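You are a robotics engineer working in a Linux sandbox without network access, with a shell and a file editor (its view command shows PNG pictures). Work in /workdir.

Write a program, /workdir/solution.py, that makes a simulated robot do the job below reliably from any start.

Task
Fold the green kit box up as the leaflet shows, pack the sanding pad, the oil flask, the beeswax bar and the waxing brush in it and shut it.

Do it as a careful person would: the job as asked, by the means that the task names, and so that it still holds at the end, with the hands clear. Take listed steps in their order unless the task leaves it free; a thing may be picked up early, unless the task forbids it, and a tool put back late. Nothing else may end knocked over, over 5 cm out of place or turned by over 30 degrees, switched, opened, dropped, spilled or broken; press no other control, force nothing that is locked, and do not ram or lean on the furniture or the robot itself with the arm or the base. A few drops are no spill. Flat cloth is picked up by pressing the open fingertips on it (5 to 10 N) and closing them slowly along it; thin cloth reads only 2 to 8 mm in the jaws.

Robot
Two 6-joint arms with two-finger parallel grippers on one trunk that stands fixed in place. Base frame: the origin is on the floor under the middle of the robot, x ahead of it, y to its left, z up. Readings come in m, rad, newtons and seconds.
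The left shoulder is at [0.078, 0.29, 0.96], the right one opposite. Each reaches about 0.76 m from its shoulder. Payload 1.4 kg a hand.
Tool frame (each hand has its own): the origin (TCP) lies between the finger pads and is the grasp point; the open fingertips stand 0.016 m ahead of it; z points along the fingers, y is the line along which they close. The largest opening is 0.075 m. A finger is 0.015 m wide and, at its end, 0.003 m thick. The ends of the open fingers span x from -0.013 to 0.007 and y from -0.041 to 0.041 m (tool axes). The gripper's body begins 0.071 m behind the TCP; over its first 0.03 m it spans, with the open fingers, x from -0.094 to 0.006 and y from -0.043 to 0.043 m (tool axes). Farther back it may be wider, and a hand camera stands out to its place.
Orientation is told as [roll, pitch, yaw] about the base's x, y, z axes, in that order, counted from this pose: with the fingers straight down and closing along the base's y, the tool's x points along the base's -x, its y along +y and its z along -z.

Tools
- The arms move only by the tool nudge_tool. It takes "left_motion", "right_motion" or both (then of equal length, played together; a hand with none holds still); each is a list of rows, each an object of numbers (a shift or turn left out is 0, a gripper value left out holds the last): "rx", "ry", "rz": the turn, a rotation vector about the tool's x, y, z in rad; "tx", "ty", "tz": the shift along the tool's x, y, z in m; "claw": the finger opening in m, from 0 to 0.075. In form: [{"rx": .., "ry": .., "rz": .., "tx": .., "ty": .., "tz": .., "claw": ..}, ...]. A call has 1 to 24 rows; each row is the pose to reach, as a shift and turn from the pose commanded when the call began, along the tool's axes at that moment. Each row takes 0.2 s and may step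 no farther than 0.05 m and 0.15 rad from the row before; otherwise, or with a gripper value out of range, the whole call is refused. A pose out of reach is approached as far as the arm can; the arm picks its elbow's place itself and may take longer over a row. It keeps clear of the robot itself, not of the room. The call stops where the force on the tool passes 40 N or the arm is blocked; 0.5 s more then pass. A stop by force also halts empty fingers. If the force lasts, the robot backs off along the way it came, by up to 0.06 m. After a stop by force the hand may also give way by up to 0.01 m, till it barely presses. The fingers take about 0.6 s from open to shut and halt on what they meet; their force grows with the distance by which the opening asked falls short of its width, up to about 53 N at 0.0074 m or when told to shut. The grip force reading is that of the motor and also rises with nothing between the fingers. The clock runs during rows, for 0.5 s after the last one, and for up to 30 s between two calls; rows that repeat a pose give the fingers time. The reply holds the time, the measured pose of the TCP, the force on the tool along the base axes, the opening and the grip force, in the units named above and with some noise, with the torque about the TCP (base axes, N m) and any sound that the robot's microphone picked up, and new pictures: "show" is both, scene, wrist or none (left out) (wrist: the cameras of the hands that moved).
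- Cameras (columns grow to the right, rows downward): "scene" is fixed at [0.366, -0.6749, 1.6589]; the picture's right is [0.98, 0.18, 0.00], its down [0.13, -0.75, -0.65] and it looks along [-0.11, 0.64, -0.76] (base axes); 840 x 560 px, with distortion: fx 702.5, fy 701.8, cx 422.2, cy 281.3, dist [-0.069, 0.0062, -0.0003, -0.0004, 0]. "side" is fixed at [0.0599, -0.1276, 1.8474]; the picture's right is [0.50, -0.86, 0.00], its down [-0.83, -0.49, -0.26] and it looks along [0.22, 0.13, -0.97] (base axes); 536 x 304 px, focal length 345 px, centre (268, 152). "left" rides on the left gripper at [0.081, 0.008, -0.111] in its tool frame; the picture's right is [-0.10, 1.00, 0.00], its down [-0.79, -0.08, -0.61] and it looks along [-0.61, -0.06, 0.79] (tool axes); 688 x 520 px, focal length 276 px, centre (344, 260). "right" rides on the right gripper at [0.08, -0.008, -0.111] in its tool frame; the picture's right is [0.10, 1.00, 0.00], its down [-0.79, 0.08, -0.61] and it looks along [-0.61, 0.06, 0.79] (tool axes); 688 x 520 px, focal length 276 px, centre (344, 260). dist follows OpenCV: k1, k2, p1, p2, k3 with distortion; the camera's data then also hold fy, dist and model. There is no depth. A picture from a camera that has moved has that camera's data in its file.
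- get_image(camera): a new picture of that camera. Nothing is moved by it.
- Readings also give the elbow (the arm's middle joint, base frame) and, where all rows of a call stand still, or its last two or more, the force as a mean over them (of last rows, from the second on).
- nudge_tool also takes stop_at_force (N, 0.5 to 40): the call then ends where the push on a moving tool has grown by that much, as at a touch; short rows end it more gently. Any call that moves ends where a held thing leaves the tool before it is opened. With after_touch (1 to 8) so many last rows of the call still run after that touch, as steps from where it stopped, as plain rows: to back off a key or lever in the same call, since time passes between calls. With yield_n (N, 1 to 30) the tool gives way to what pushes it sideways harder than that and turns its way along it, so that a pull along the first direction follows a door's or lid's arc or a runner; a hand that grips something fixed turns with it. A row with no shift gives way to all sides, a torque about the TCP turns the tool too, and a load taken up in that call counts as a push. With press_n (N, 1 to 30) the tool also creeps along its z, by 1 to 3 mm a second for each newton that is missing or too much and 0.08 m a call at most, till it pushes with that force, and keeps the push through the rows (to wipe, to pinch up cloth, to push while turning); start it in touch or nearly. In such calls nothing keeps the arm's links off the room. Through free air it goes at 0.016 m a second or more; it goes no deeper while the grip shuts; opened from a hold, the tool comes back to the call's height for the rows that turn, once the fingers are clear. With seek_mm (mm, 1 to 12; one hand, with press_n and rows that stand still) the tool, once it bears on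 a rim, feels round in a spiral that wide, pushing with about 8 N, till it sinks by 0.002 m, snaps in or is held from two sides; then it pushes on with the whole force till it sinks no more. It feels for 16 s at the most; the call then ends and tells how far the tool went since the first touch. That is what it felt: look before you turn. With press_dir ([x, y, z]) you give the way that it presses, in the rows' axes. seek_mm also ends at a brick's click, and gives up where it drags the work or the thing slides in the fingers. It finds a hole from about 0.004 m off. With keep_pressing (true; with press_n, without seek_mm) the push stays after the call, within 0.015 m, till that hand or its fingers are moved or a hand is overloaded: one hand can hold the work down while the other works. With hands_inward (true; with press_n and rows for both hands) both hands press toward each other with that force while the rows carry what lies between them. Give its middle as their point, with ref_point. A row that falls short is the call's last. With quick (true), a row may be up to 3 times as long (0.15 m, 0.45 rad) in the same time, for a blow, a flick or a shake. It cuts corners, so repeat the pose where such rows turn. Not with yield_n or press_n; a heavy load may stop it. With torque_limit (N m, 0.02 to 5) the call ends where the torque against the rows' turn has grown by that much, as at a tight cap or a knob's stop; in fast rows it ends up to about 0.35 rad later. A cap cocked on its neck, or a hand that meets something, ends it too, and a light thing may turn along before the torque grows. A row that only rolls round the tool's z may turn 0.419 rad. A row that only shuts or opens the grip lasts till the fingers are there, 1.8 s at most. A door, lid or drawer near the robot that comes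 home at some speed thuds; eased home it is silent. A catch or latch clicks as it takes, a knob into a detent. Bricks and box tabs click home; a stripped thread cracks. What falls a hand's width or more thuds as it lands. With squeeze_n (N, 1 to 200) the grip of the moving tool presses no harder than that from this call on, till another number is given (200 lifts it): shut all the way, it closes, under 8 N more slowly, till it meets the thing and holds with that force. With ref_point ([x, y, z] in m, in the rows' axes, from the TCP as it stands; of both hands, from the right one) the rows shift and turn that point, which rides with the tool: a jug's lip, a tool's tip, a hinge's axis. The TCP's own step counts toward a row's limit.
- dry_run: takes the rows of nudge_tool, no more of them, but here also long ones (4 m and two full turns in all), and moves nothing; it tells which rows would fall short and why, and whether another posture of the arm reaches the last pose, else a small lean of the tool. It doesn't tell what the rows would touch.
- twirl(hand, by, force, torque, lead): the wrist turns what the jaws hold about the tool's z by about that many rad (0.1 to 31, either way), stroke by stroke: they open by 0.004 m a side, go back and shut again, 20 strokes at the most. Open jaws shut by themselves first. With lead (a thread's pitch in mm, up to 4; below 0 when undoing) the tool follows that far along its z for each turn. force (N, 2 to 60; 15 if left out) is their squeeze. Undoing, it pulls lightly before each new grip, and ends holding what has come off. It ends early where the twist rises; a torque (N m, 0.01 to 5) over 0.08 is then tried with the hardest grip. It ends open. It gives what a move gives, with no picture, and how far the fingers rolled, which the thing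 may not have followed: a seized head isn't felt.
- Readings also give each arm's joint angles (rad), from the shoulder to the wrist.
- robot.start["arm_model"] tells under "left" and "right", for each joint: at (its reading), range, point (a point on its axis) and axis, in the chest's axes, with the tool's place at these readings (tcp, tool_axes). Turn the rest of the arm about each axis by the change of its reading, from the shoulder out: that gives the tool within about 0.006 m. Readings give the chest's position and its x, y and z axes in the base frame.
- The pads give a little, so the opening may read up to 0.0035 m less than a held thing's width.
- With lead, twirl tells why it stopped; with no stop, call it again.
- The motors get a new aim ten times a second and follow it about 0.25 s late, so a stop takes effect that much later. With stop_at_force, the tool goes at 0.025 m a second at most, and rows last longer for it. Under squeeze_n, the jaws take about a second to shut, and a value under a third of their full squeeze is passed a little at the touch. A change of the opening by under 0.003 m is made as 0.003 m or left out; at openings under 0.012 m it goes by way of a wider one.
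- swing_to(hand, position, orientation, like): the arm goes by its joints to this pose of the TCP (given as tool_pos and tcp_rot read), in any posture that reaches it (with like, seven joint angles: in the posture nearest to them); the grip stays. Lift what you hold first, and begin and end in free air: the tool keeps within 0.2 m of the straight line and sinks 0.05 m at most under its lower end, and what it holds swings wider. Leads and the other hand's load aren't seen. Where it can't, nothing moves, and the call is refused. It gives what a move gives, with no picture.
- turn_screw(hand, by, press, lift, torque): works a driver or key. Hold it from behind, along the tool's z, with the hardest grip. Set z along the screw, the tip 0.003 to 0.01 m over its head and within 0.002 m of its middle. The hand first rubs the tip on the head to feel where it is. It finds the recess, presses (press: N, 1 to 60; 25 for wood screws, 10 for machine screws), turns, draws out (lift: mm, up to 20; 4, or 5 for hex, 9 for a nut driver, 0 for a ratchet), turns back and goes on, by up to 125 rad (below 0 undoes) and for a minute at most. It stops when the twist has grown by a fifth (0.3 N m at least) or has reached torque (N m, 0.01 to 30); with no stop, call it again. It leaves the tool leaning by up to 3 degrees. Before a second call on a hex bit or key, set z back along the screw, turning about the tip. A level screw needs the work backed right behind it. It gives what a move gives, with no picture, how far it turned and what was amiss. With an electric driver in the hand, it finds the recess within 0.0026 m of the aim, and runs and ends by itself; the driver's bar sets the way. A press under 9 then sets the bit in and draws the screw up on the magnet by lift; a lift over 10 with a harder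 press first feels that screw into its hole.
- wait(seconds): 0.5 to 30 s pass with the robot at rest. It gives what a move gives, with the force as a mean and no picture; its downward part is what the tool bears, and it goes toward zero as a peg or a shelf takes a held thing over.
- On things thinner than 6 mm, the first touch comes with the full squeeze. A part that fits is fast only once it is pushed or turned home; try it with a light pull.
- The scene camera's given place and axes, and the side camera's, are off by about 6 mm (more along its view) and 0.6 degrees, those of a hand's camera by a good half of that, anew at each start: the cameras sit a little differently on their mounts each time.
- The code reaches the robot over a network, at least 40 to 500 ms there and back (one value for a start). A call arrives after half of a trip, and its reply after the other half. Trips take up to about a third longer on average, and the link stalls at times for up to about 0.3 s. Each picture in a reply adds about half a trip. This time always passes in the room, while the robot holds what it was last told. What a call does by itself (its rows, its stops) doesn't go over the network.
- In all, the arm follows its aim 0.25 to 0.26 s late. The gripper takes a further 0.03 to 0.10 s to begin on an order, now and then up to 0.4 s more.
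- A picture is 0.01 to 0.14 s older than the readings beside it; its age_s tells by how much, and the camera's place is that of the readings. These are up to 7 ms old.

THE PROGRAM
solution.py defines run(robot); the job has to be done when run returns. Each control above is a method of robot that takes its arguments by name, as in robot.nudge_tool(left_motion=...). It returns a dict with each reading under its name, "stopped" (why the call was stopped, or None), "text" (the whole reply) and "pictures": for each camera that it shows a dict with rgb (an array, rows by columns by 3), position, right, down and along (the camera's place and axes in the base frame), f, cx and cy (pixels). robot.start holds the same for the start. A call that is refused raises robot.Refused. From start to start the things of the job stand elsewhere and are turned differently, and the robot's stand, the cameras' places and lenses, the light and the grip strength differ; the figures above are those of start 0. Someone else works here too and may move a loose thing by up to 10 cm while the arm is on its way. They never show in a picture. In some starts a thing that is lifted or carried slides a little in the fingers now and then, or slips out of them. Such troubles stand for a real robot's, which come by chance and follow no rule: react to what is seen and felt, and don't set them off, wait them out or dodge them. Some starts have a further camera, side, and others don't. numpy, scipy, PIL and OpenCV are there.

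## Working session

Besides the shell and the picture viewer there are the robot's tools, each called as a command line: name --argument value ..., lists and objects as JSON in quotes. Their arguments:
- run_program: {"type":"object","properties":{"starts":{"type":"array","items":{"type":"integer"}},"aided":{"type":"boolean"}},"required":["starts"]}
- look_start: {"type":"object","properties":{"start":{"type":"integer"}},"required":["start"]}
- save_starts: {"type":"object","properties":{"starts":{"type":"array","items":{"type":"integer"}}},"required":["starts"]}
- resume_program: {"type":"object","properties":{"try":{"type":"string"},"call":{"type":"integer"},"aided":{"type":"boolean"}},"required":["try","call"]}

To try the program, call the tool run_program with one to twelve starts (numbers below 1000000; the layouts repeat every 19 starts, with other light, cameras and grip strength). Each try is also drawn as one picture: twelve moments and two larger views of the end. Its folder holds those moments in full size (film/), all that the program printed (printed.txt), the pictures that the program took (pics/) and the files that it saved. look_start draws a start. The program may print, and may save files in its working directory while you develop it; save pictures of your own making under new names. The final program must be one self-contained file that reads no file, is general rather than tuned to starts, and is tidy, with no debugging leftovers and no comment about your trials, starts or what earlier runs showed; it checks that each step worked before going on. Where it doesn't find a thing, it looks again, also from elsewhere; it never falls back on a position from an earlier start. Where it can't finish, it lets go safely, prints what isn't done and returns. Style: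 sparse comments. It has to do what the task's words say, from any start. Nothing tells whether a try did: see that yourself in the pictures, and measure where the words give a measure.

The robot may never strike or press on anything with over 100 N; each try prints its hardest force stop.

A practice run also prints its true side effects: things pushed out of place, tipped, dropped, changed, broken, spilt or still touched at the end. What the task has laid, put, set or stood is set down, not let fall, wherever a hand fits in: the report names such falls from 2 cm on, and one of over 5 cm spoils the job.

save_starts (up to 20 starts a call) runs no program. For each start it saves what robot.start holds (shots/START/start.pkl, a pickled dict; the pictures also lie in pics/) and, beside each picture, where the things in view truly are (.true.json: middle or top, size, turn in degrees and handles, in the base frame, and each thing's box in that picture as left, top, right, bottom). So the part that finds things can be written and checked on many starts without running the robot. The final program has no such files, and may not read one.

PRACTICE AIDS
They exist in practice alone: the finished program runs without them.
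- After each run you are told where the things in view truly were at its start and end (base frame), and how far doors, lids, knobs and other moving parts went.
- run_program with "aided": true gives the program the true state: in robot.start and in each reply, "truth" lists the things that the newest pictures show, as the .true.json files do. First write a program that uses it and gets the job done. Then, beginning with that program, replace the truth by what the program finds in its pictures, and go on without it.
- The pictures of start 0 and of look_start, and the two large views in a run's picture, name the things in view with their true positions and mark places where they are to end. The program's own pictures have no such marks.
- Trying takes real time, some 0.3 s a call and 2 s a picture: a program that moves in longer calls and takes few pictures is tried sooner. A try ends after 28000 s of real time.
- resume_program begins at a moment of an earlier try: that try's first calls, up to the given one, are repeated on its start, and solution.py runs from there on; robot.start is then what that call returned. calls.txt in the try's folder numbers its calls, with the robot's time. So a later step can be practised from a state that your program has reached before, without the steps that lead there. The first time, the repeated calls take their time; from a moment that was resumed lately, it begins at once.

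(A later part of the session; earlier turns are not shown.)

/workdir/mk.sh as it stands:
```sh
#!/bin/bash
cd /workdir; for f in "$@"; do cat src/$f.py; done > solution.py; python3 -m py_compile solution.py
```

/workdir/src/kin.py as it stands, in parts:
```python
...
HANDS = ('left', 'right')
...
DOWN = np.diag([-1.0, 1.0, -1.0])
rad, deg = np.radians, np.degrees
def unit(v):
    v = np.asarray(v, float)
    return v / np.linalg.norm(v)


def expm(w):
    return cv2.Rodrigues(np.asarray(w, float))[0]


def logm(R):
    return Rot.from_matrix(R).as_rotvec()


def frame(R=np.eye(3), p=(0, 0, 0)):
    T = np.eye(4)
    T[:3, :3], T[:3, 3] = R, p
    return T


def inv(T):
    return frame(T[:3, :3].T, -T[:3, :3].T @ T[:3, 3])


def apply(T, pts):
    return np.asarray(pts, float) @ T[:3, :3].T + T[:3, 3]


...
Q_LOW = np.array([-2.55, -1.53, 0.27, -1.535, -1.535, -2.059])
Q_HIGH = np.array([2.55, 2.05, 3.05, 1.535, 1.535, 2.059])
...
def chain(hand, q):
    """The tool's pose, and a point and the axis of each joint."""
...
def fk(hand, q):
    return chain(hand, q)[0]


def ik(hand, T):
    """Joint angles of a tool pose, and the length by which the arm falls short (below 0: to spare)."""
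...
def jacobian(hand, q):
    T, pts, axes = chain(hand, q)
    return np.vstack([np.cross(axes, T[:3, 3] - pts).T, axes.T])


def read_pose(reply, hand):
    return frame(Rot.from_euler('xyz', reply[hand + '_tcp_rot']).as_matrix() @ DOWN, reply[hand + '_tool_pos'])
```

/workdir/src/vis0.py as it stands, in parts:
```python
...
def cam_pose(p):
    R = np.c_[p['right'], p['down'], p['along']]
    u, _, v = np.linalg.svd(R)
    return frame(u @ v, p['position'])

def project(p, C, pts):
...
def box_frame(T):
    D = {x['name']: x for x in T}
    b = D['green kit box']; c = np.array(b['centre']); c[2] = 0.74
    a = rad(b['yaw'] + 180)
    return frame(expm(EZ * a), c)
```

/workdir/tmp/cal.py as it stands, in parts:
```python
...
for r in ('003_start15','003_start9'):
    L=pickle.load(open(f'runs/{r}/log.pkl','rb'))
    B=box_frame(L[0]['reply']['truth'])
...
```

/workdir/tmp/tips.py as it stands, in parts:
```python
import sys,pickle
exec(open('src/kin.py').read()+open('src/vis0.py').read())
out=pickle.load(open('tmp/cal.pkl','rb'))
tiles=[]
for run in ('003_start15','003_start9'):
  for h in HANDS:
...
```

View /workdir/tmp/a.png

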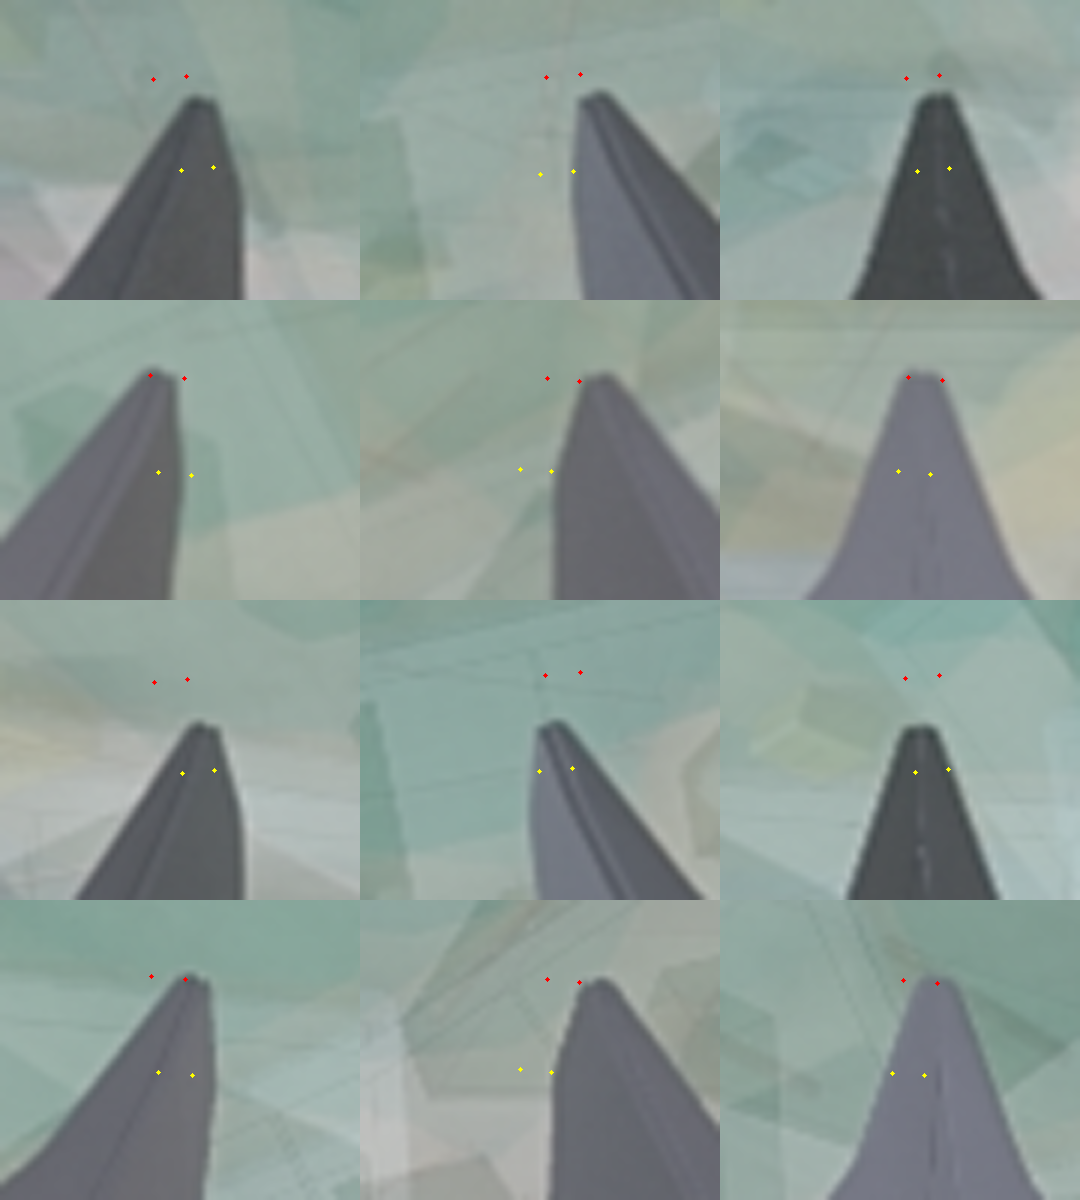

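```bash
cd /workdir; cat > src/arm.py <<'EOF'


# ---------------------------------------------------------------- true arm pose from the readings
FRICTION = np.array([4.5, 12.0, 10.0, 7.5, 7.5, 7.0]) / 1000
BACKLASH = np.array([3.4, 0.7, 0.3, 0.3, 0.8, 0.7]) / 1000
# joint offsets, sag per N m, base turn and shift, camera turn and shift
PRIOR_MEAN = np.r_[np.zeros(6), 0.001, 0.001, 0.01, 0.01, np.zeros(12)]
PRIOR_SD = np.r_[[0.015] * 3, [0.045] * 3, 0.001, 0.0015, 0.005, 0.008, [0.006] * 3, [0.003] * 3, [0.005] * 3, [0.003] * 3]
TIP_Z = 0.016


def gravity_torques(hand, q):
    T, pts, axes = chain(hand, q)
    mass = np.array([1.47, 0.98, 0.47, 0.4, 0.9])
    at = np.array([(pts[1] + pts[2]) / 2, (pts[2] + pts[3]) / 2, pts[3], pts[4], apply(T, [-0.044, 0, -0.11])])
    out = []
    for j in range(1, 5):
        lever = mass[j - 1:] @ (at[j - 1:] - pts[j])
        out.append(9.81 * (lever[0] * axes[j][1] - lever[1] * axes[j][0]))
    return np.array(out)


class Arm:
    def __init__(self, hand, start):
        self.hand = hand
        self.x = PRIOR_MEAN.copy()
        self.mount = inv(read_pose(start, hand)) @ cam_pose(start['pictures'][hand])
        self.claw = 0.075
        self.resync(start)
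        self.read(start)

    def resync(self, reply):
        self.cmd = read_pose(reply, self.hand)
        self.aim = ik(self.hand, self.cmd)[0]
        self.way = np.zeros(6)

    def read(self, reply):
        self.q = ik(self.hand, read_pose(reply, self.hand))[0]
        self.lag = np.tanh((ik(self.hand, self.cmd)[0] - self.q) / 0.004)
        self.width = reply[self.hand + '_width']
        self.force = np.array(reply.get(self.hand + '_mean force', reply[self.hand + '_wrist_force']))

    def true_pose(self, q, lag, x=None, load=None):
        x = self.x if x is None else x
        load = gravity_torques(self.hand, q) if load is None else load
        return frame(expm(x[10:13]), x[13:16]) @ fk(self.hand, q + x[:6] + np.r_[0, x[6:10] * load, 0] - BACKLASH * lag)

    def camera_mount(self, x=None):
        x = self.x if x is None else x
        return self.mount @ frame(expm(x[16:19]), x[19:22])

    @property
    def pose(self):
        return self.true_pose(self.q, self.lag)

    @property
    def goal(self):
        return self.true_pose(self.aim, np.zeros(6))

    def joints_for(self, T):
        x = self.x
        q, short = ik(self.hand, inv(frame(expm(x[10:13]), x[13:16])) @ T)
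        return q - x[:6] - np.r_[0, x[6:10] * gravity_torques(self.hand, q), 0], short

    def command_for(self, q):
        """The pose to command so that the joints, which trail by their friction, come to q."""
        self.way = np.clip(self.way + (q - self.aim) / 0.004, -1, 1)
        self.aim = q
        return fk(self.hand, np.clip(q + (FRICTION + BACKLASH) * self.way, Q_LOW, Q_HIGH))


def between(A, B, t):
    return frame(A[:3, :3] @ expm(logm(A[:3, :3].T @ B[:3, :3]) * t), A[:3, 3] + (B[:3, 3] - A[:3, 3]) * t)


def line(A, B, step=0.03, turn=0.12):
    n = int(max(np.linalg.norm(B[:3, 3] - A[:3, 3]) / step, np.linalg.norm(logm(A[:3, :3].T @ B[:3, :3])) / turn)) + 1
    return [between(A, B, (i + 1) / n) for i in range(n)]


def tool(z, x=None, y=None):
    """Tool axes with z along z and with x or y as near as can be to the given way."""
    z = unit(z)
    x = np.cross(y, z) if x is None else np.asarray(x, float)
    x = unit(x - z * (x @ z))
    return np.c_[x, np.cross(z, x), z]


def at_point(R, point, own=(0, 0, TIP_Z)):
    """The tool pose with axes R that puts the hand's own point at the given point."""
    return frame(R, np.asarray(point, float) - R @ np.asarray(own, float))
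EOF
cat > src/rig1.py <<'EOF'

import pickle
np.set_printoptions(precision=1, suppress=True, linewidth=170)
class Rig:
    def __init__(self, robot):
        self.robot, self.last = robot, robot.start
        self.arms = {h: Arm(h, robot.start) for h in HANDS}
        self.log = []

    def send(self, paths, claws=None, hold=0, **kw):
        n = max(len(p) for p in paths.values())
        cmds = {}
        for h, path in paths.items():
            a = self.arms[h]; cmds[h] = []
            for T in (list(path) + [path[-1]] * (n + hold))[:n + hold]:
                q, short = a.joints_for(T)
                if short > -0.001 or (q < Q_LOW).any() or (q > Q_HIGH).any(): print('LIMIT', h, deg(q), short)
                cmds[h].append(a.command_for(q))
        steps = []; prev = {h: self.arms[h].cmd for h in paths}
        for i in range(n + hold):
            m = max(len(line(prev[h], cmds[h][i], 0.048, 0.145)) for h in paths)
            steps += [{h: between(prev[h], cmds[h][i], (j + 1) / m) for h in paths} for j in range(m)]
            prev = {h: cmds[h][i] for h in paths}
        for k in range(0, len(steps), 24):
            args = {}
            for h in paths:
                a = self.arms[h]; rows = []
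                for st in steps[k:k + 24]:
                    D = inv(a.cmd) @ st[h]
                    rows.append(dict(zip(('tx', 'ty', 'tz', 'rx', 'ry', 'rz'), map(float, np.r_[D[:3, 3], logm(D[:3, :3])]))))
                if claws and h in claws and k == 0:
                    rows[0]['claw'] = a.claw = float(claws[h])
                args[h + '_motion'] = rows
                a.cmd = st[h]
            self.last = self.robot.nudge_tool(**args, **kw)
            if self.last['stopped']:
                print('STOP', self.last['stopped'])
                for h in paths: self.arms[h].resync(self.last)
            for a in self.arms.values(): a.read(self.last)
            if 'sound' in self.last['text'] or 'heard' in self.last['text']: print([l for l in self.last['text'].split('\n') if 'sound' in l or 'heard' in l])
            if self.last['stopped']: return False
        return True

    def go(self, h, T, claw=None, step=0.03, **kw):
        return self.send({h: line(self.arms[h].goal, T, step)}, None if claw is None else {h: claw}, **kw)

    def joint_go(self, h, T, claw=None):
        a = self.arms[h]; q0, q1 = a.aim, a.joints_for(T)[0]
        m = int(np.abs(q1 - q0).max() / 0.1) + 1
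        return self.send({h: [a.true_pose(q0 + (q1 - q0) * (i + 1) / m, np.zeros(6)) for i in range(m)]}, None if claw is None else {h: claw})

    def snap(self, *cams):
        for c in cams:
            r = self.robot.get_image(camera=c); p = r['pictures'][c]
            if c in HANDS: a = self.arms[c]; p['C'] = a.pose @ a.camera_mount()
            self.log.append(dict(cam=c, p=p, truth=r.get('truth'), poses={h: a.pose for h, a in self.arms.items()}, widths={h: a.width for h, a in self.arms.items()}))
            self.last['truth'] = r.get('truth')

    def save(self):
        pickle.dump(self.log, open('log.pkl', 'wb'))

    def angles(self):
        t = self.last['truth']
        b = [x for x in t if x['name'] == 'green kit box']
        return ' '.join(f"{x['name'][14:]}={x['now']:.0f}" for x in t if 'now' in x and abs(x['now']) > 0.5) + (f" | {b[0]['centre']} {b[0]['yaw']} tilt {b[0]['tilt']}" if b else '')

def rpy(r, p, y): return Rot.from_euler('xyz', rad([r, p, y])).as_matrix() @ DOWN
EOF
cat > tmp/offcal.py <<'EOF'
import sys,pickle
exec(open('src/kin.py').read()+open('src/vis0.py').read()+open('src/arm.py').read())
np.set_printoptions(precision=1,suppress=True,linewidth=170)
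out=pickle.load(open('tmp/cal.pkl','rb'))
tips={('003_start15','left'):[(201,97),(237,93),(213,93)],('003_start15','right'):[(155,71),(241,74),(203,72)],('003_start9','left'):[(201,123),(191,121),(200,126)],('003_start9','right'):[(191,76),(239,81),(216,77)]}
CAL={}
for run in ('003_start15','003_start9'):
  L=pickle.load(open(f'runs/{run}/log.pkl','rb'))
  for h in HANDS:
    a=Arm(h,L[0]['reply'])
    O=[o for o in out if o['run']==run and o['h']==h]
    for o in O:
        o['q']=ik(h,o['T'])[0]; o['lag']=np.tanh((ik(h,o['cmd'])[0]-o['q'])/.004); o['g']=gravity_torques(h,o['q']); o['M']=inv(o['T'])@o['C0']
        o['W']=np.linalg.cholesky(np.linalg.inv(o['cov']*0.3+np.diag([1e-6]*3+[.0004**2]*3))).T
    TP=[];TU=[]
    for (op,s),t in zip(((1,-1),(1,1),(0,1)),tips[run,h]):
        o=[o for o in O if (o['w']>0.04)==op][0]
        uv=project(o['p'],o['M'],np.array([0.005,s*o['w']/2,0.016]))[0]; u0=(uv-[30,12]).astype(int)
        TU.append(u0+np.array(t)/6-.5); TP.append([0.004,op*s*(o['w']/2+.0013),0.016])
    def dev(x):
        r=[]
        for o in O:
            D=inv(o['C'])@a.true_pose(o['q'],o['lag'],x,o['g'])@a.camera_mount(x); r.append(np.r_[logm(D[:3,:3]),D[:3,3]])
        return np.array(r)
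    tr=lambda x:(project(O[0]['p'],a.camera_mount(x),np.array(TP))[0]-TU).ravel()
    def res(x): return np.r_[np.concatenate([o['W']@d for o,d in zip(O,dev(x))]),(x-PRIOR_MEAN)/PRIOR_SD,tr(x)/0.4]
    r=least_squares(res,PRIOR_MEAN,x_scale=PRIOR_SD)
    print(run,h,r.cost,r.x*1000,tr(r.x),np.sqrt((dev(r.x)[:,3:]**2).mean(0))*1000)
    CAL[int(run[9:]),h]=(r.x.round(5).tolist(),a.mount.round(6).tolist())
open('src/caldata.py','w').write('\nCAL='+repr(CAL)+'\n')
EOF
python3 tmp/offcal.py
cat > src/e2.py <<'EOF'

def run(robot):
    g = Rig(robot); S = 15
    for h in HANDS: g.arms[h].x, g.arms[h].mount = map(np.array, CAL[S, h])
    B = box_frame(robot.start['truth']); Bi = inv(B)
    L, Rr = g.arms['left'], g.arms['right']
    def tip(a, s=0): return apply(Bi @ a.pose, [0, s * a.width / 2, TIP_Z]) * 1000
    def rep(tag, a, s=0): print(tag, tip(a, s), 'F', Bi[:3, :3] @ a.force, g.angles())
    g.go('left', frame(rpy(0,0,0), [0.28, 0.25, 0.92]))
    # holder
    R = tool([0.1, np.sin(rad(35)), -np.cos(rad(35))], x=[0, -1, 0])
    g.joint_go('right', B @ at_point(R, [0.01, -0.04, 0.08]), 0.0)
    for z in (0.02, 0.01, 0.006, 0.002, -0.002, -0.006, -0.010, -0.014):
        g.go('right', B @ at_point(R, [0.01, -0.04, z], (0.004, 0, TIP_Z)), hold=2); print(z, apply(Bi @ Rr.pose, [0.004, 0, TIP_Z]) * 1000, Rr.force)
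    al = rad(20)
    R = tool([np.sin(al), 0, -np.cos(al)], x=[0, 1, 0])
    s = -1 if R[0, 1] > 0 else 1
    own = (0, s * 0.0375, TIP_Z)
    g.joint_go('left', B @ at_point(R, [-0.155, 0.03, 0.08], own), 0.075)
    for z in (0.02, 0.01, 0.005, 0.002, -0.001, -0.004):
        g.go('left', B @ at_point(R, [-0.155, 0.03, z], own), hold=2); rep(f'z {z}', L, s)
    g.snap('scene', 'left')
    for x in (-0.148, -0.142, -0.136, -0.130):
        g.go('left', B @ at_point(R, [x, 0.03, -0.003], own), hold=2); rep(f'x {x}', L, s)
    for th, r in ((0, 0.04), (10, 0.04), (20, 0.04), (30, 0.04), (45, 0.04), (60, 0.04), (75, 0.04), (90, 0.04)):
        g.go('left', B @ at_point(R, [-0.0915 - r * np.cos(rad(th)), 0.03, 0.0015 + r * np.sin(rad(th))], own), step=0.004, hold=2); rep(f'th {th}', L, s)
        if th in (30, 90): g.snap('scene', 'left')
    g.go('left', B @ at_point(R, [-0.15, 0.03, 0.06], own), hold=2); rep('back', L, s)
    robot.wait(seconds=5); g.snap('scene'); rep('wait', L, s)
    for th in (120, 150):
        g.go('left', B @ at_point(R, [-0.15, 0.03, 0.035], own))
        g.send({'left': [B @ at_point(R, [-0.0915 - 0.04 * np.cos(rad(t)), 0.03, 0.0015 + 0.04 * np.sin(rad(t))], own) for t in range(40, th + 1, 10)]}, hold=2); rep(f'th {th}', L, s)
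        g.snap('scene')
        g.go('left', B @ at_point(R, [-0.15, 0.03, 0.06], own), hold=2); rep('back', L, s)
        robot.wait(seconds=5); g.snap('scene'); rep('wait', L, s)
    g.snap('left', 'right')
    print(g.last['text'])
    g.save()
EOF
./mk.sh kin vis0 arm rig1 caldata e2
```

```text
003_start15 left 91.23886713958679 [  6.9  12.8  -8.2 -53.7  15.8  45.    0.6   0.2   5.6  13.8   4.7 -18.9  -1.1   2.6   3.6  -2.    1.    4.4   6.   -3.3  -0.4  -2. ] [ 1.6  0.2 -2.   0.2  0.8  0.6] [1.6 1.  0.6]
003_start15 right 85.19167860892983 [ -7.3 -16.6   5.8 -24.5 -16.9 -25.1   0.9   0.3   2.1  11.5  -0.6  -9.9   1.1   2.2  -1.4  -4.7   4.5   1.4   2.2  -1.6   1.2   5.9] [ 2.   0.5 -1.8  0.3 -0.5  0.6] [0.7 0.7 0.7]
003_start9 left 92.46422291631386 [  7.9   4.   -0.2  12.9  13.1 -24.5   0.6   0.8   5.9  15.    0.9  -8.8 -10.9  11.3   5.4  -0.7  -3.3  -0.1  -0.3  -1.2  -2.5  -9.4] [ 1.7  0.2 -1.4  0.3 -0.   0.2] [0.9 1.  0.7]
003_start9 right 88.94895833801237 [ 10.8 -16.1  12.7 -45.4  62.4  50.9   1.    0.2   5.5   8.   -2.  -13.7   3.2   1.2   0.5  -2.6  -6.4  -4.   -2.3  -2.    0.2   0. ] [ 1.7  0.7 -1.8  0.2 -0.2  0.8] [0.7 0.7 0.4]
```

run_program --starts '[15]' --aided true

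```text
start 15: the program ran to its end; ended at 83 s after 52 calls; force stops 0; side effects: care box is still touched; picture: runs/004_start15/film.png
truly, at the start (base frame, m): green kit box middle [0.437, 0.067, 0.741], turned 166.0 degrees; sanding pad middle [0.413, -0.312, 0.749], turned 79.0 degrees; green kit box inside top [0.437, 0.066, 0.743], turned 166.0 degrees; oil flask middle [0.683, -0.333, 0.749], turned 162.0 degrees; beeswax bar middle [0.541, -0.334, 0.749], turned 72.0 degrees; waxing brush middle [0.314, -0.339, 0.749], turned -85.0 degrees; green kit box right back ear middle [0.298, -0.001, 0.741], turned to 0.0 degrees (shut 90.0, open 0.0); green kit box right lid wing middle [0.285, -0.1, 0.741], turned to 0.0 degrees (shut 90.0, open 0.0); green kit box right side middle [0.322, 0.096, 0.741], turned to 0.0 degrees (shut 90.0, open 0.0); green kit box lid flap middle [0.368, -0.211, 0.741], turned to 0.0 degrees (shut 90.0, open 0.0); green kit box back wall middle [0.413, -0.031, 0.741], turned to -0.0 degrees (shut 90.0, open 0.0); green kit box lid middle [0.39, -0.123, 0.741], turned to -0.0 degrees (shut 90.0, open 0.0); green kit box right front ear middle [0.347, 0.193, 0.741], turned to -0.0 degrees (shut 90.0, open 0.0); green kit box left lid wing middle [0.493, -0.152, 0.741], turned to 0.0 degrees (shut 90.0, open 0.0); green kit box left back ear middle [0.527, -0.058, 0.741], turned to 0.0 degrees (shut 90.0, open 0.0); green kit box front wall middle [0.461, 0.165, 0.741], turned to -0.0 degrees (shut 90.0, open 0.0)
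truly, at the end (base frame, m): green kit box middle [0.463, 0.068, 0.741], turned 165.0 degrees; sanding pad middle [0.413, -0.312, 0.749], turned 79.0 degrees; green kit box inside top [0.463, 0.066, 0.743], turned 165.0 degrees; oil flask middle [0.683, -0.333, 0.749], turned 162.0 degrees; beeswax bar middle [0.541, -0.334, 0.749], turned 72.0 degrees; waxing brush middle [0.314, -0.339, 0.749], turned -85.0 degrees; green kit box back wall middle [0.438, -0.03, 0.742], turned to 0.0 degrees (shut 90.0, open 0.0); green kit box right side middle [0.349, 0.097, 0.742], turned to 0.1 degrees (shut 90.0, open 0.0); green kit box left side middle [0.578, 0.038, 0.742], turned to 0.1 degrees (shut 90.0, open 0.0); green kit box left back ear middle [0.553, -0.059, 0.742], turned to 0.1 degrees (shut 90.0, open 0.0); green kit box right front ear middle [0.374, 0.194, 0.742], turned to 0.1 degrees (shut 90.0, open 0.0); green kit box right back ear middle [0.324, 0.0, 0.742], turned to 0.1 degrees (shut 90.0, open 0.0); green kit box front wall middle [0.489, 0.165, 0.742], turned to 0.1 degrees (shut 90.0, open 0.0); green kit box lid middle [0.414, -0.122, 0.742], turned to -0.0 degrees (shut 90.0, open 0.0); green kit box wall top middle [0.496, 0.194, 0.742], turned to 0.0 degrees (shut 90.0, open 0.0); green kit box left front ear middle [0.603, 0.135, 0.742], turned to 0.1 degrees (shut 90.0, open 0.0)
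truly, parts that move: green kit box right back ear turns from 90 (shut) to 0 (open) degrees: 0 at the start, 0 to 0.1 on the way, 0.1 at the end; green kit box right lid wing turns from 90 (shut) to 0 (open) degrees: 0 at the start, 0 to 0 on the way, 0 at the end; green kit box right side turns from 90 (shut) to 0 (open) degrees: 0 at the start, 0 to 0.1 on the way, 0.1 at the end; green kit box lid flap turns from 90 (shut) to 0 (open) degrees: 0 at the start, 0 to 0 on the way, 0 at the end; green kit box back wall turns from 90 (shut) to 0 (open) degrees: -0 at the start, -0 to -0 on the way, 0 at the end; green kit box lid turns from 90 (shut) to 0 (open) degrees: -0 at the start, -0 to -0 on the way, -0 at the end; green kit box right front ear turns from 90 (shut) to 0 (open) degrees: -0 at the start, -0 to 0.1 on the way, 0.1 at the end; green kit box left lid wing turns from 90 (shut) to 0 (open) degrees: 0 at the start, 0 to 0 on the way, 0 at the end
t 0
x -0.142 [-156.9   29.1    0.3] F [-8.7 -0.1  9.2]  | [0.443, 0.073, 0.741] 166.0 tilt 0
x -0.136 [-156.9   29.3    0.3] F [-9.4 -0.9 10.9]  | [0.443, 0.073, 0.741] 166.0 tilt 0
x -0.13 [-156.8   29.     0.4] F [-10.2  -1.1  13. ]  | [0.443, 0.073, 0.741] 166.0 tilt 0
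th 0 [-156.8   29.     0.3] F [-3.  -3.8  3.2]  | [0.444, 0.073, 0.741] 166.0 tilt 0
th 10 [-135.1   28.7    7.2] F [-0.4 -0.1 -2.6]  | [0.444, 0.073, 0.741] 166.0 tilt 0
th 20 [-127.9   25.9   15. ] F [ 0.3 -0.7 -3.5]  | [0.444, 0.073, 0.741] 166.0 tilt 0
th 30 [-126.3   25.8   20.5] F [-1.  -0.8 -3.3]  | [0.444, 0.073, 0.741] 166.0 tilt 0
th 45 [-119.6   26.8   28.9] F [-1.2 -0.6 -2.8]  | [0.444, 0.073, 0.741] 166.0 tilt 0
th 60 [-115.    28.6   34.7] F [-4.1  0.2 -1. ]  | [0.444, 0.074, 0.741] 166.0 tilt 0
th 75 [-116.    30.    36.1] F [-8.1  1.3  1.2]  | [0.446, 0.074, 0.741] 166.0 tilt 0
th 90 [-111.3   30.6   36.6] F [-10.7   1.3   2.5]  | [0.452, 0.073, 0.741] 166.0 tilt 0
back [-150.4   28.7   59.5] F [ 4.2 -1.1 -1. ]  | [0.452, 0.073, 0.741] 166.0 tilt 0
wait [-150.4   28.7   59.5] F [ 4.2 -1.1 -1. ]  | [0.452, 0.073, 0.741] 166.0 tilt 0
th 120 [-105.6   30.7   36.7] F [-12.    1.4   4. ]  | [0.458, 0.07, 0.741] 166.0 tilt 0
back [-160.    28.3   63. ] F [ 4.1 -1.  -1. ]  | [0.458, 0.07, 0.741] 166.0 tilt 0
wait [-160.    28.3   63. ] F [ 4.1 -1.  -1. ]  | [0.458, 0.07, 0.741] 166.0 tilt 0
th 150 [-101.6   31.6   35.3] F [-10.3   0.3   2.9]  | [0.464, 0.067, 0.741] 165.0 tilt 0
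back [-174.6   30.7   77.1] F [ 3.9 -1.2 -0.4]  | [0.464, 0.067, 0.741] 165.0 tilt 0
wait [-174.6   30.7   77.1] F [ 3.9 -1.2 -0.4]  | [0.463, 0.067, 0.741] 165.0 tilt 0
time: 76.6
left_tool_pos: [0.3079, 0.1431, 0.8413]
left_tcp_rot: [0.293, 0.014, -1.773]
left_wrist_force: [2.8, -1.9, 0.3]
left_mean force: [3.52, -2.14, -0.43]
left_torque: [-0.05, -0.01, -0.05]
left_width: 0.075
left_grip_force: 0.0
left_joint angles: [0.789, 0.12, 0.0, 2.33, 0.454, 1.742, -1.009]
left_elbow: [0.096, 0.263, 1.2218]
right_tool_pos: [0.4588, 0.0211, 0.7549]
right_tcp_rot: [-0.206, -0.621, 1.388]
right_wrist_force: [1.5, -3.7, 5.1]
right_mean force: [0.54, -3.68, 5.68]
right_torque: [0.03, -0.06, -0.06]
right_width: 0.0
right_grip_force: 42.8
right_joint angles: [0.649, 0.82, 0.0, 1.712, -0.003, 1.337, -0.597]
right_elbow: [0.2298, -0.171, 1.14]
left joints allow a turn about the tool's z of: [1.047, -3.316]
chest position: [-0.0001, -0.0, 0.96]
chest axes: [[1.0, 0.0, 0.0001], [0.0, 1.0, 0.0001], [-0.0001, -0.0001, 1.0]]
```

```bash
cd /workdir; head -17 runs/004_start15/printed.txt; cat > sheet.py <<'EOF'
import sys,glob,cv2,numpy as np
# usage: sheet.py run pattern cols scale [x0 y0 x1 y1] [from to]
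run,pat,cols,sc=sys.argv[1],sys.argv[2],int(sys.argv[3]),float(sys.argv[4])
run=sorted(glob.glob(f'/workdir/runs/{run}*'))[0]
fs=[]
for p in pat.split(','): fs+=sorted(glob.glob(f'{run}/{p}.png'))
a=list(map(int,sys.argv[5:]))
if len(a) in (2,6): fs=fs[a[-2]:a[-1]]
ims=[]
for f in fs:
    im=cv2.imread(f)
    if len(a)>=4: im=im[a[1]:a[3],a[0]:a[2]]
    im=cv2.resize(im,None,fx=sc,fy=sc,interpolation=cv2.INTER_AREA if sc<1 else cv2.INTER_CUBIC)
    im=(255*(im/255.)**0.8).astype('u1')
    cv2.putText(im,f.split('/')[-1][:-4],(3,14),0,0.5,(0,255,255),1)
    ims.append(im)
H=max(i.shape[0] for i in ims);W=max(i.shape[1] for i in ims)
ims=[cv2.copyMakeBorder(i,0,H-i.shape[0],0,W-i.shape[1],0) for i in ims]
while len(ims)%cols: ims.append(np.zeros_like(ims[0]))
cv2.imwrite('/workdir/tmp/a.png',np.vstack([np.hstack(ims[k:k+cols]) for k in range(0,len(ims),cols)]))
print(len(fs))
EOF
python3 sheet.py 004 'pics/*scene,pics/*left' 3 0.6
```

```text
0.02 [  8.5 -39.7  20.9] [ 1.6 -0.3  2.1]
0.01 [  7.6 -40.    9.6] [ 0.5 -0.2  1.9]
0.006 [  8.2 -39.6   6.3] [ 0.4 -0.2  2. ]
0.002 [  9.  -38.2   5.1] [1.6 0.2 3.5]
-0.002 [  9.8 -37.7   4.6] [ 1.1 -0.5  4.9]
-0.006 [ 10.7 -36.5   4.3] [-1.5 -1.6  6. ]
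-0.01 [ 12.2 -34.3   4.3] [-1.9 -1.9  7.1]
-0.014 [ 13.3 -32.    4. ] [-3.9 -3.7  8.8]
z 0.02 [-157.7   30.1   19.2] F [0.9 0.2 2.5]  | [0.443, 0.073, 0.741] 166.0 tilt 0
z 0.01 [-158.5   30.4    9. ] F [0.1 0.8 2.9]  | [0.443, 0.073, 0.741] 166.0 tilt 0
z 0.005 [-157.6   29.7    4.5] F [0.7 0.6 2.6]  | [0.443, 0.073, 0.741] 166.0 tilt 0
z 0.002 [-157.3   29.6    0.8] F [0.6 0.2 3.2]  | [0.443, 0.073, 0.741] 166.0 tilt 0
z -0.001 [-157.3   29.7    0.7] F [-0.1  0.1  6.7]  | [0.443, 0.073, 0.741] 166.0 tilt 0
z -0.004 [-157.3   29.8    0.7] F [-1.3  0.2  8.8]  | [0.443, 0.073, 0.741] 166.0 tilt 0
x -0.148 [-157.1   29.3    0.4] F [-7.7  0.2  7.4]  | [0.443, 0.073, 0.741] 166.0 tilt 0
x -0.142 [-156.9   29.1    0.3] F [-8.7 -0.1  9.2]  | [0.443, 0.073, 0.741] 166.0 tilt 0
x -0.136 [-156.9   29.3    0.3] F [-9.4 -0.9 10.9]  | [0.443, 0.073, 0.741] 166.0 tilt 0
14
```

View /workdir/tmp/a.png

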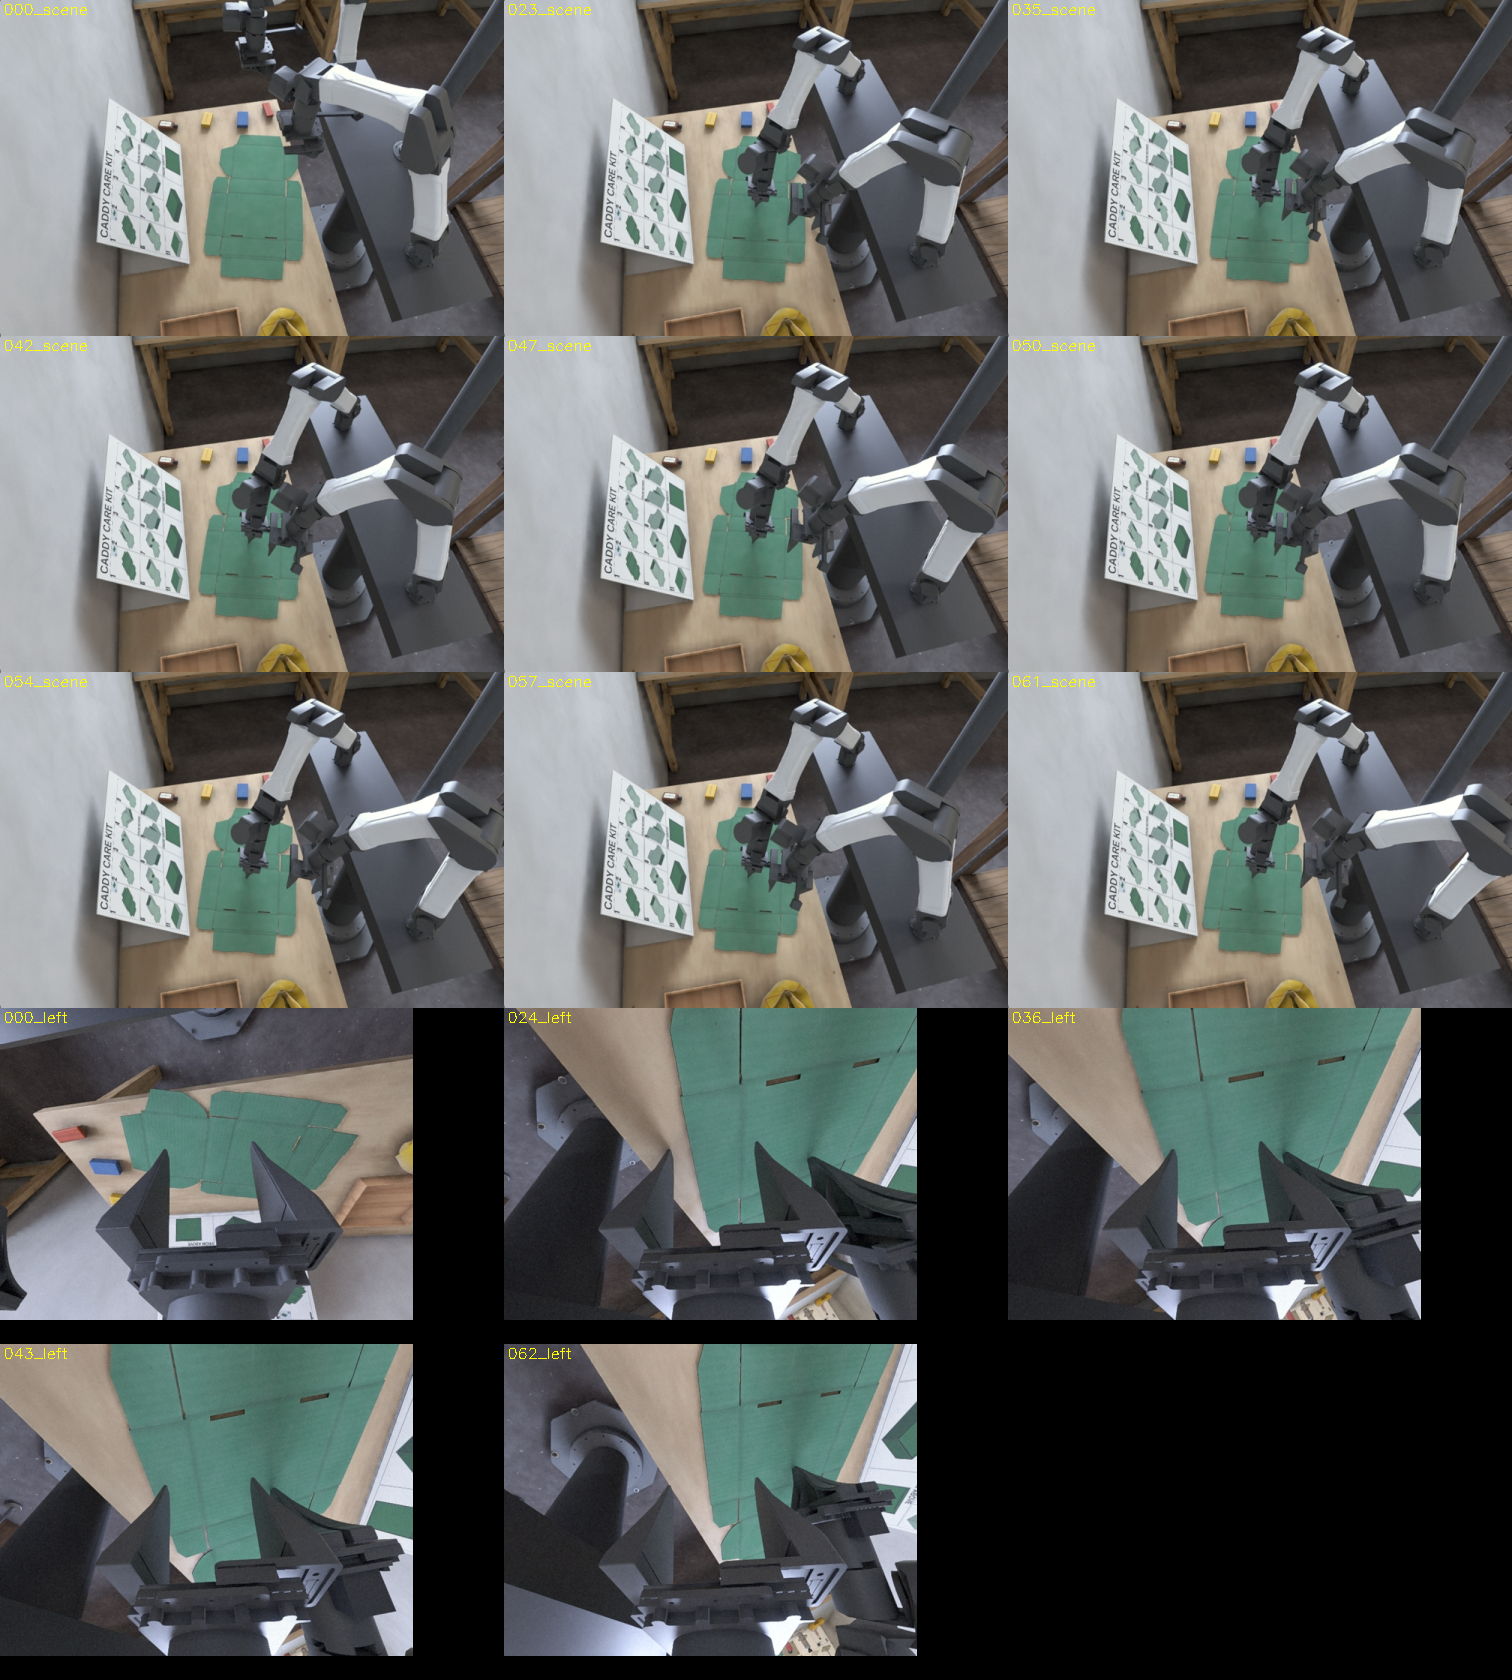

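```bash
cd /workdir; cat > tmp/t.py <<'EOF'
import sys,pickle
exec(open('src/kin.py').read()+open('src/vis0.py').read()+open('src/arm.py').read())
np.set_printoptions(precision=2,suppress=True,linewidth=170)
for r in ('003_start15','003_start9'):
    L=pickle.load(open(f'runs/{r}/log.pkl','rb'))
    for h in HANDS:
        D=[]
        for e in L[1:]:
            if e['reply']['pictures'].get(h) is None and not (h=='left' and L.index(e)>len(L)-29 if False else False): continue
            qc=ik(h,e['cmd'][h])[0]; q=ik(h,read_pose(e['reply'],h))[0]
            D.append((jacobian(h,q),q-qc,np.array(e['reply'].get(h+'_mean force',e['reply'][h+'_wrist_force'])),np.array(e['reply'][h+'_torque'])))
        for name in ('full','force3','w'):
            def res(x):
                out=[]
                for J,dq,F,Tq in D:
                    tau=x[:6]*dq
                    if name=='full': f=np.linalg.solve(J.T,tau)[:3]
                    elif name=='force3': f=np.linalg.lstsq(J[:3].T,tau,rcond=None)[0]
                    else:
                        A=J.T*np.r_[1,1,1,[x[6]]*3]; f=(A.T@np.linalg.solve(A@A.T+np.eye(6)*x[7]**2,tau))[:3]
                    out.append(f-F)
                return np.concatenate(out)
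            o=least_squares(res,[80,80,80,10,10,10,.1,.02]); print(r,h,name,o.x,np.sqrt(np.mean(o.fun**2)), np.sqrt(np.mean([d[2]**2 for d in D])))
        print(np.array([d[3] for d in D]).std(0), np.array([np.linalg.solve(d[0].T,d[1]*[80,80,80,10,10,10])[3:] for d in D]).std(0))
EOF
python3 tmp/t.py
```

```text
003_start15 left full [43.37 85.03 -4.3  47.53  3.84  1.74  0.1   0.02] 2.0035275191475024 3.6070882185866577
003_start15 left force3 [ 78.01  45.39 208.76  57.72  98.95 376.69   0.1    0.02] 2.4109066466169047 3.6070882185866577
003_start15 left w [  44.31   93.07    8.92   41.33    4.6     2.95 -118.06    0.05] 1.9221107176433647 3.6070882185866577
[0.05 0.06 0.05] [1.64 1.76 0.63]
003_start15 right full [ 53.12  74.33  22.44 -21.36   0.59  -2.6    0.1    0.02] 1.2730284453978846 3.721837024015605
003_start15 right force3 [  59.61   38.93  269.95  128.81  -38.2  -177.58    0.1     0.02] 1.6964227443605309 3.721837024015605
003_start15 right w [ 53.41  75.12  24.88 -23.24   0.35  -2.49  28.99   0.02] 1.270154574459395 3.721837024015605
[0.03 0.04 0.03] [1.72 1.77 0.74]
003_start9 left full [54.69 64.22 35.92 14.33 -8.55  9.93  0.1   0.02] 1.0257154938523607 3.264073694531625
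003_start9 left force3 [ 44.57  12.64 256.68  29.93   9.76 222.     0.1    0.02] 1.5020123021115215 3.264073694531625
003_start9 left w [66.1  59.24 38.08  9.93  1.25  9.3   4.32 -0.  ] 1.0394728094427852 3.264073694531625
[0.05 0.05 0.05] [1.41 1.55 0.46]
003_start9 right full [ 34.64  42.99  45.65 -13.24  29.37  -5.09   0.1    0.02] 1.5681466300416684 3.786689407208712
003_start9 right force3 [ 54.65  22.23 238.52  27.75  -0.07 685.21   0.1    0.02] 1.988249925178579 3.786689407208712
003_start9 right w [77.1  44.86 58.84  1.52  9.78  8.97 -0.   -0.  ] 1.656928849599497 3.786689407208712
[0.06 0.05 0.04] [2.03 1.61 0.7 ]
```

```bash
cd /workdir; python3 - <<'EOF'
s=open('src/rig1.py').read()
s=s.replace("            for a in self.arms.values(): a.read(self.last)\n","            for a in self.arms.values(): a.read(self.last)\n            self.trace.append({h: dict(q=a.q, qc=ik(h, a.cmd)[0], F=a.force, T=self.last[h + '_torque'], w=a.width) for h, a in self.arms.items()})\n")
s=s.replace("self.log = []","self.log = []; self.trace = []").replace("open('log.pkl', 'wb'))","open('log.pkl', 'wb')); pickle.dump(self.trace, open('trace.pkl', 'wb'))")
open('src/rig1.py','w').write(s)
EOF
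cat > src/e2.py <<'EOF'

def run(robot):
    g = Rig(robot); S = 15
    for h in HANDS: g.arms[h].x, g.arms[h].mount = map(np.array, CAL[S, h])
    B = box_frame(robot.start['truth']); Bi = inv(B)
    L, Rr = g.arms['left'], g.arms['right']
    def tip(a, s=0): return apply(Bi @ a.pose, [0, s * a.width / 2, TIP_Z]) * 1000
    def rep(tag, a, s=0): print(tag, tip(a, s), 'F', Bi[:3, :3] @ a.force, g.angles())
    g.go('left', frame(rpy(0,0,0), [0.28, 0.25, 0.92]), claw=0.0)
    for R in (rpy(0, 0, 0), rpy(0, -25, 0), rpy(20, 0, 60)):
        p = np.array([0.37, 0.30, 0.74])
        g.go('left', at_point(R, p + [0, 0, 0.04]))
        g.go('left', at_point(R, p + [0, 0, 0.01]))
        for d in ([0,0,-8],[0,0,-20],[10,0,-20],[20,0,-20],[-10,0,-20],[-20,0,-20],[0,0,-20],[0,10,-20],[0,20,-20],[0,-10,-20],[0,-20,-20],[0,0,-30],[0,0,-10]):
            g.go('left', at_point(R, p + np.array(d) / 1000), hold=2)
        g.go('left', at_point(R, p + [0, 0, 0.04]))
    g.go('left', frame(rpy(0,0,0), [0.28, 0.25, 0.92]))
    print('TRACE', len(g.trace))
    R = tool([0.1, np.sin(rad(30)), -np.cos(rad(30))], x=[0, -1, 0])
    g.joint_go('right', B @ at_point(R, [0.045, -0.04, 0.08]), 0.0)
    g.go('right', B @ at_point(R, [0.045, -0.04, 0.012], (0.004, 0, TIP_Z)))
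    g.go('right', B @ at_point(R, [0.038, -0.047, -0.014], (0.004, 0, TIP_Z)), step=0.01, hold=1); rep('hold', Rr)
    B = box_frame(g.last['truth']); Bi = inv(B)
    al = rad(20)
    R = tool([np.sin(al), 0, -np.cos(al)], x=[0, 1, 0])
    s = -1 if R[0, 1] > 0 else 1
    w = 0.016
    own = (0, s * w / 2, TIP_Z)
    g.joint_go('left', B @ at_point(R, [-0.155, 0.03, 0.08], own), w)
    for z in (0.02, 0.007, -0.002):
        g.go('left', B @ at_point(R, [-0.148, 0.03, z], own), hold=2); rep(f'z {z}', L, s)
    g.snap('left')
    for x, z in ((-0.135, 0), (-0.125, 0.002), (-0.125, 0.004), (-0.125, 0.006), (-0.125, 0.009), (-0.125, 0.012)):
        g.go('left', B @ at_point(R, [x, 0.03, z], own), hold=2); rep(f'x {x} {z}', L, s)
    for th, r in ((30, 0.036), (45, 0.04), (60, 0.04), (75, 0.04), (90, 0.04)):
        g.go('left', B @ at_point(R, [-0.0915 - r * np.cos(rad(th)), 0.03, 0.0015 + r * np.sin(rad(th))], own), step=0.004, hold=2); rep(f'th {th}', L, s)
        if th in (30, 90): g.snap('scene', 'left')
    g.go('left', B @ at_point(R, [-0.15, 0.03, 0.06], own), hold=2); rep('back', L, s)
    robot.wait(seconds=5); g.snap('left'); rep('wait', L, s)
    g.save()
EOF
./mk.sh kin vis0 arm rig1 caldata e2
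```

```text
(no output)
```

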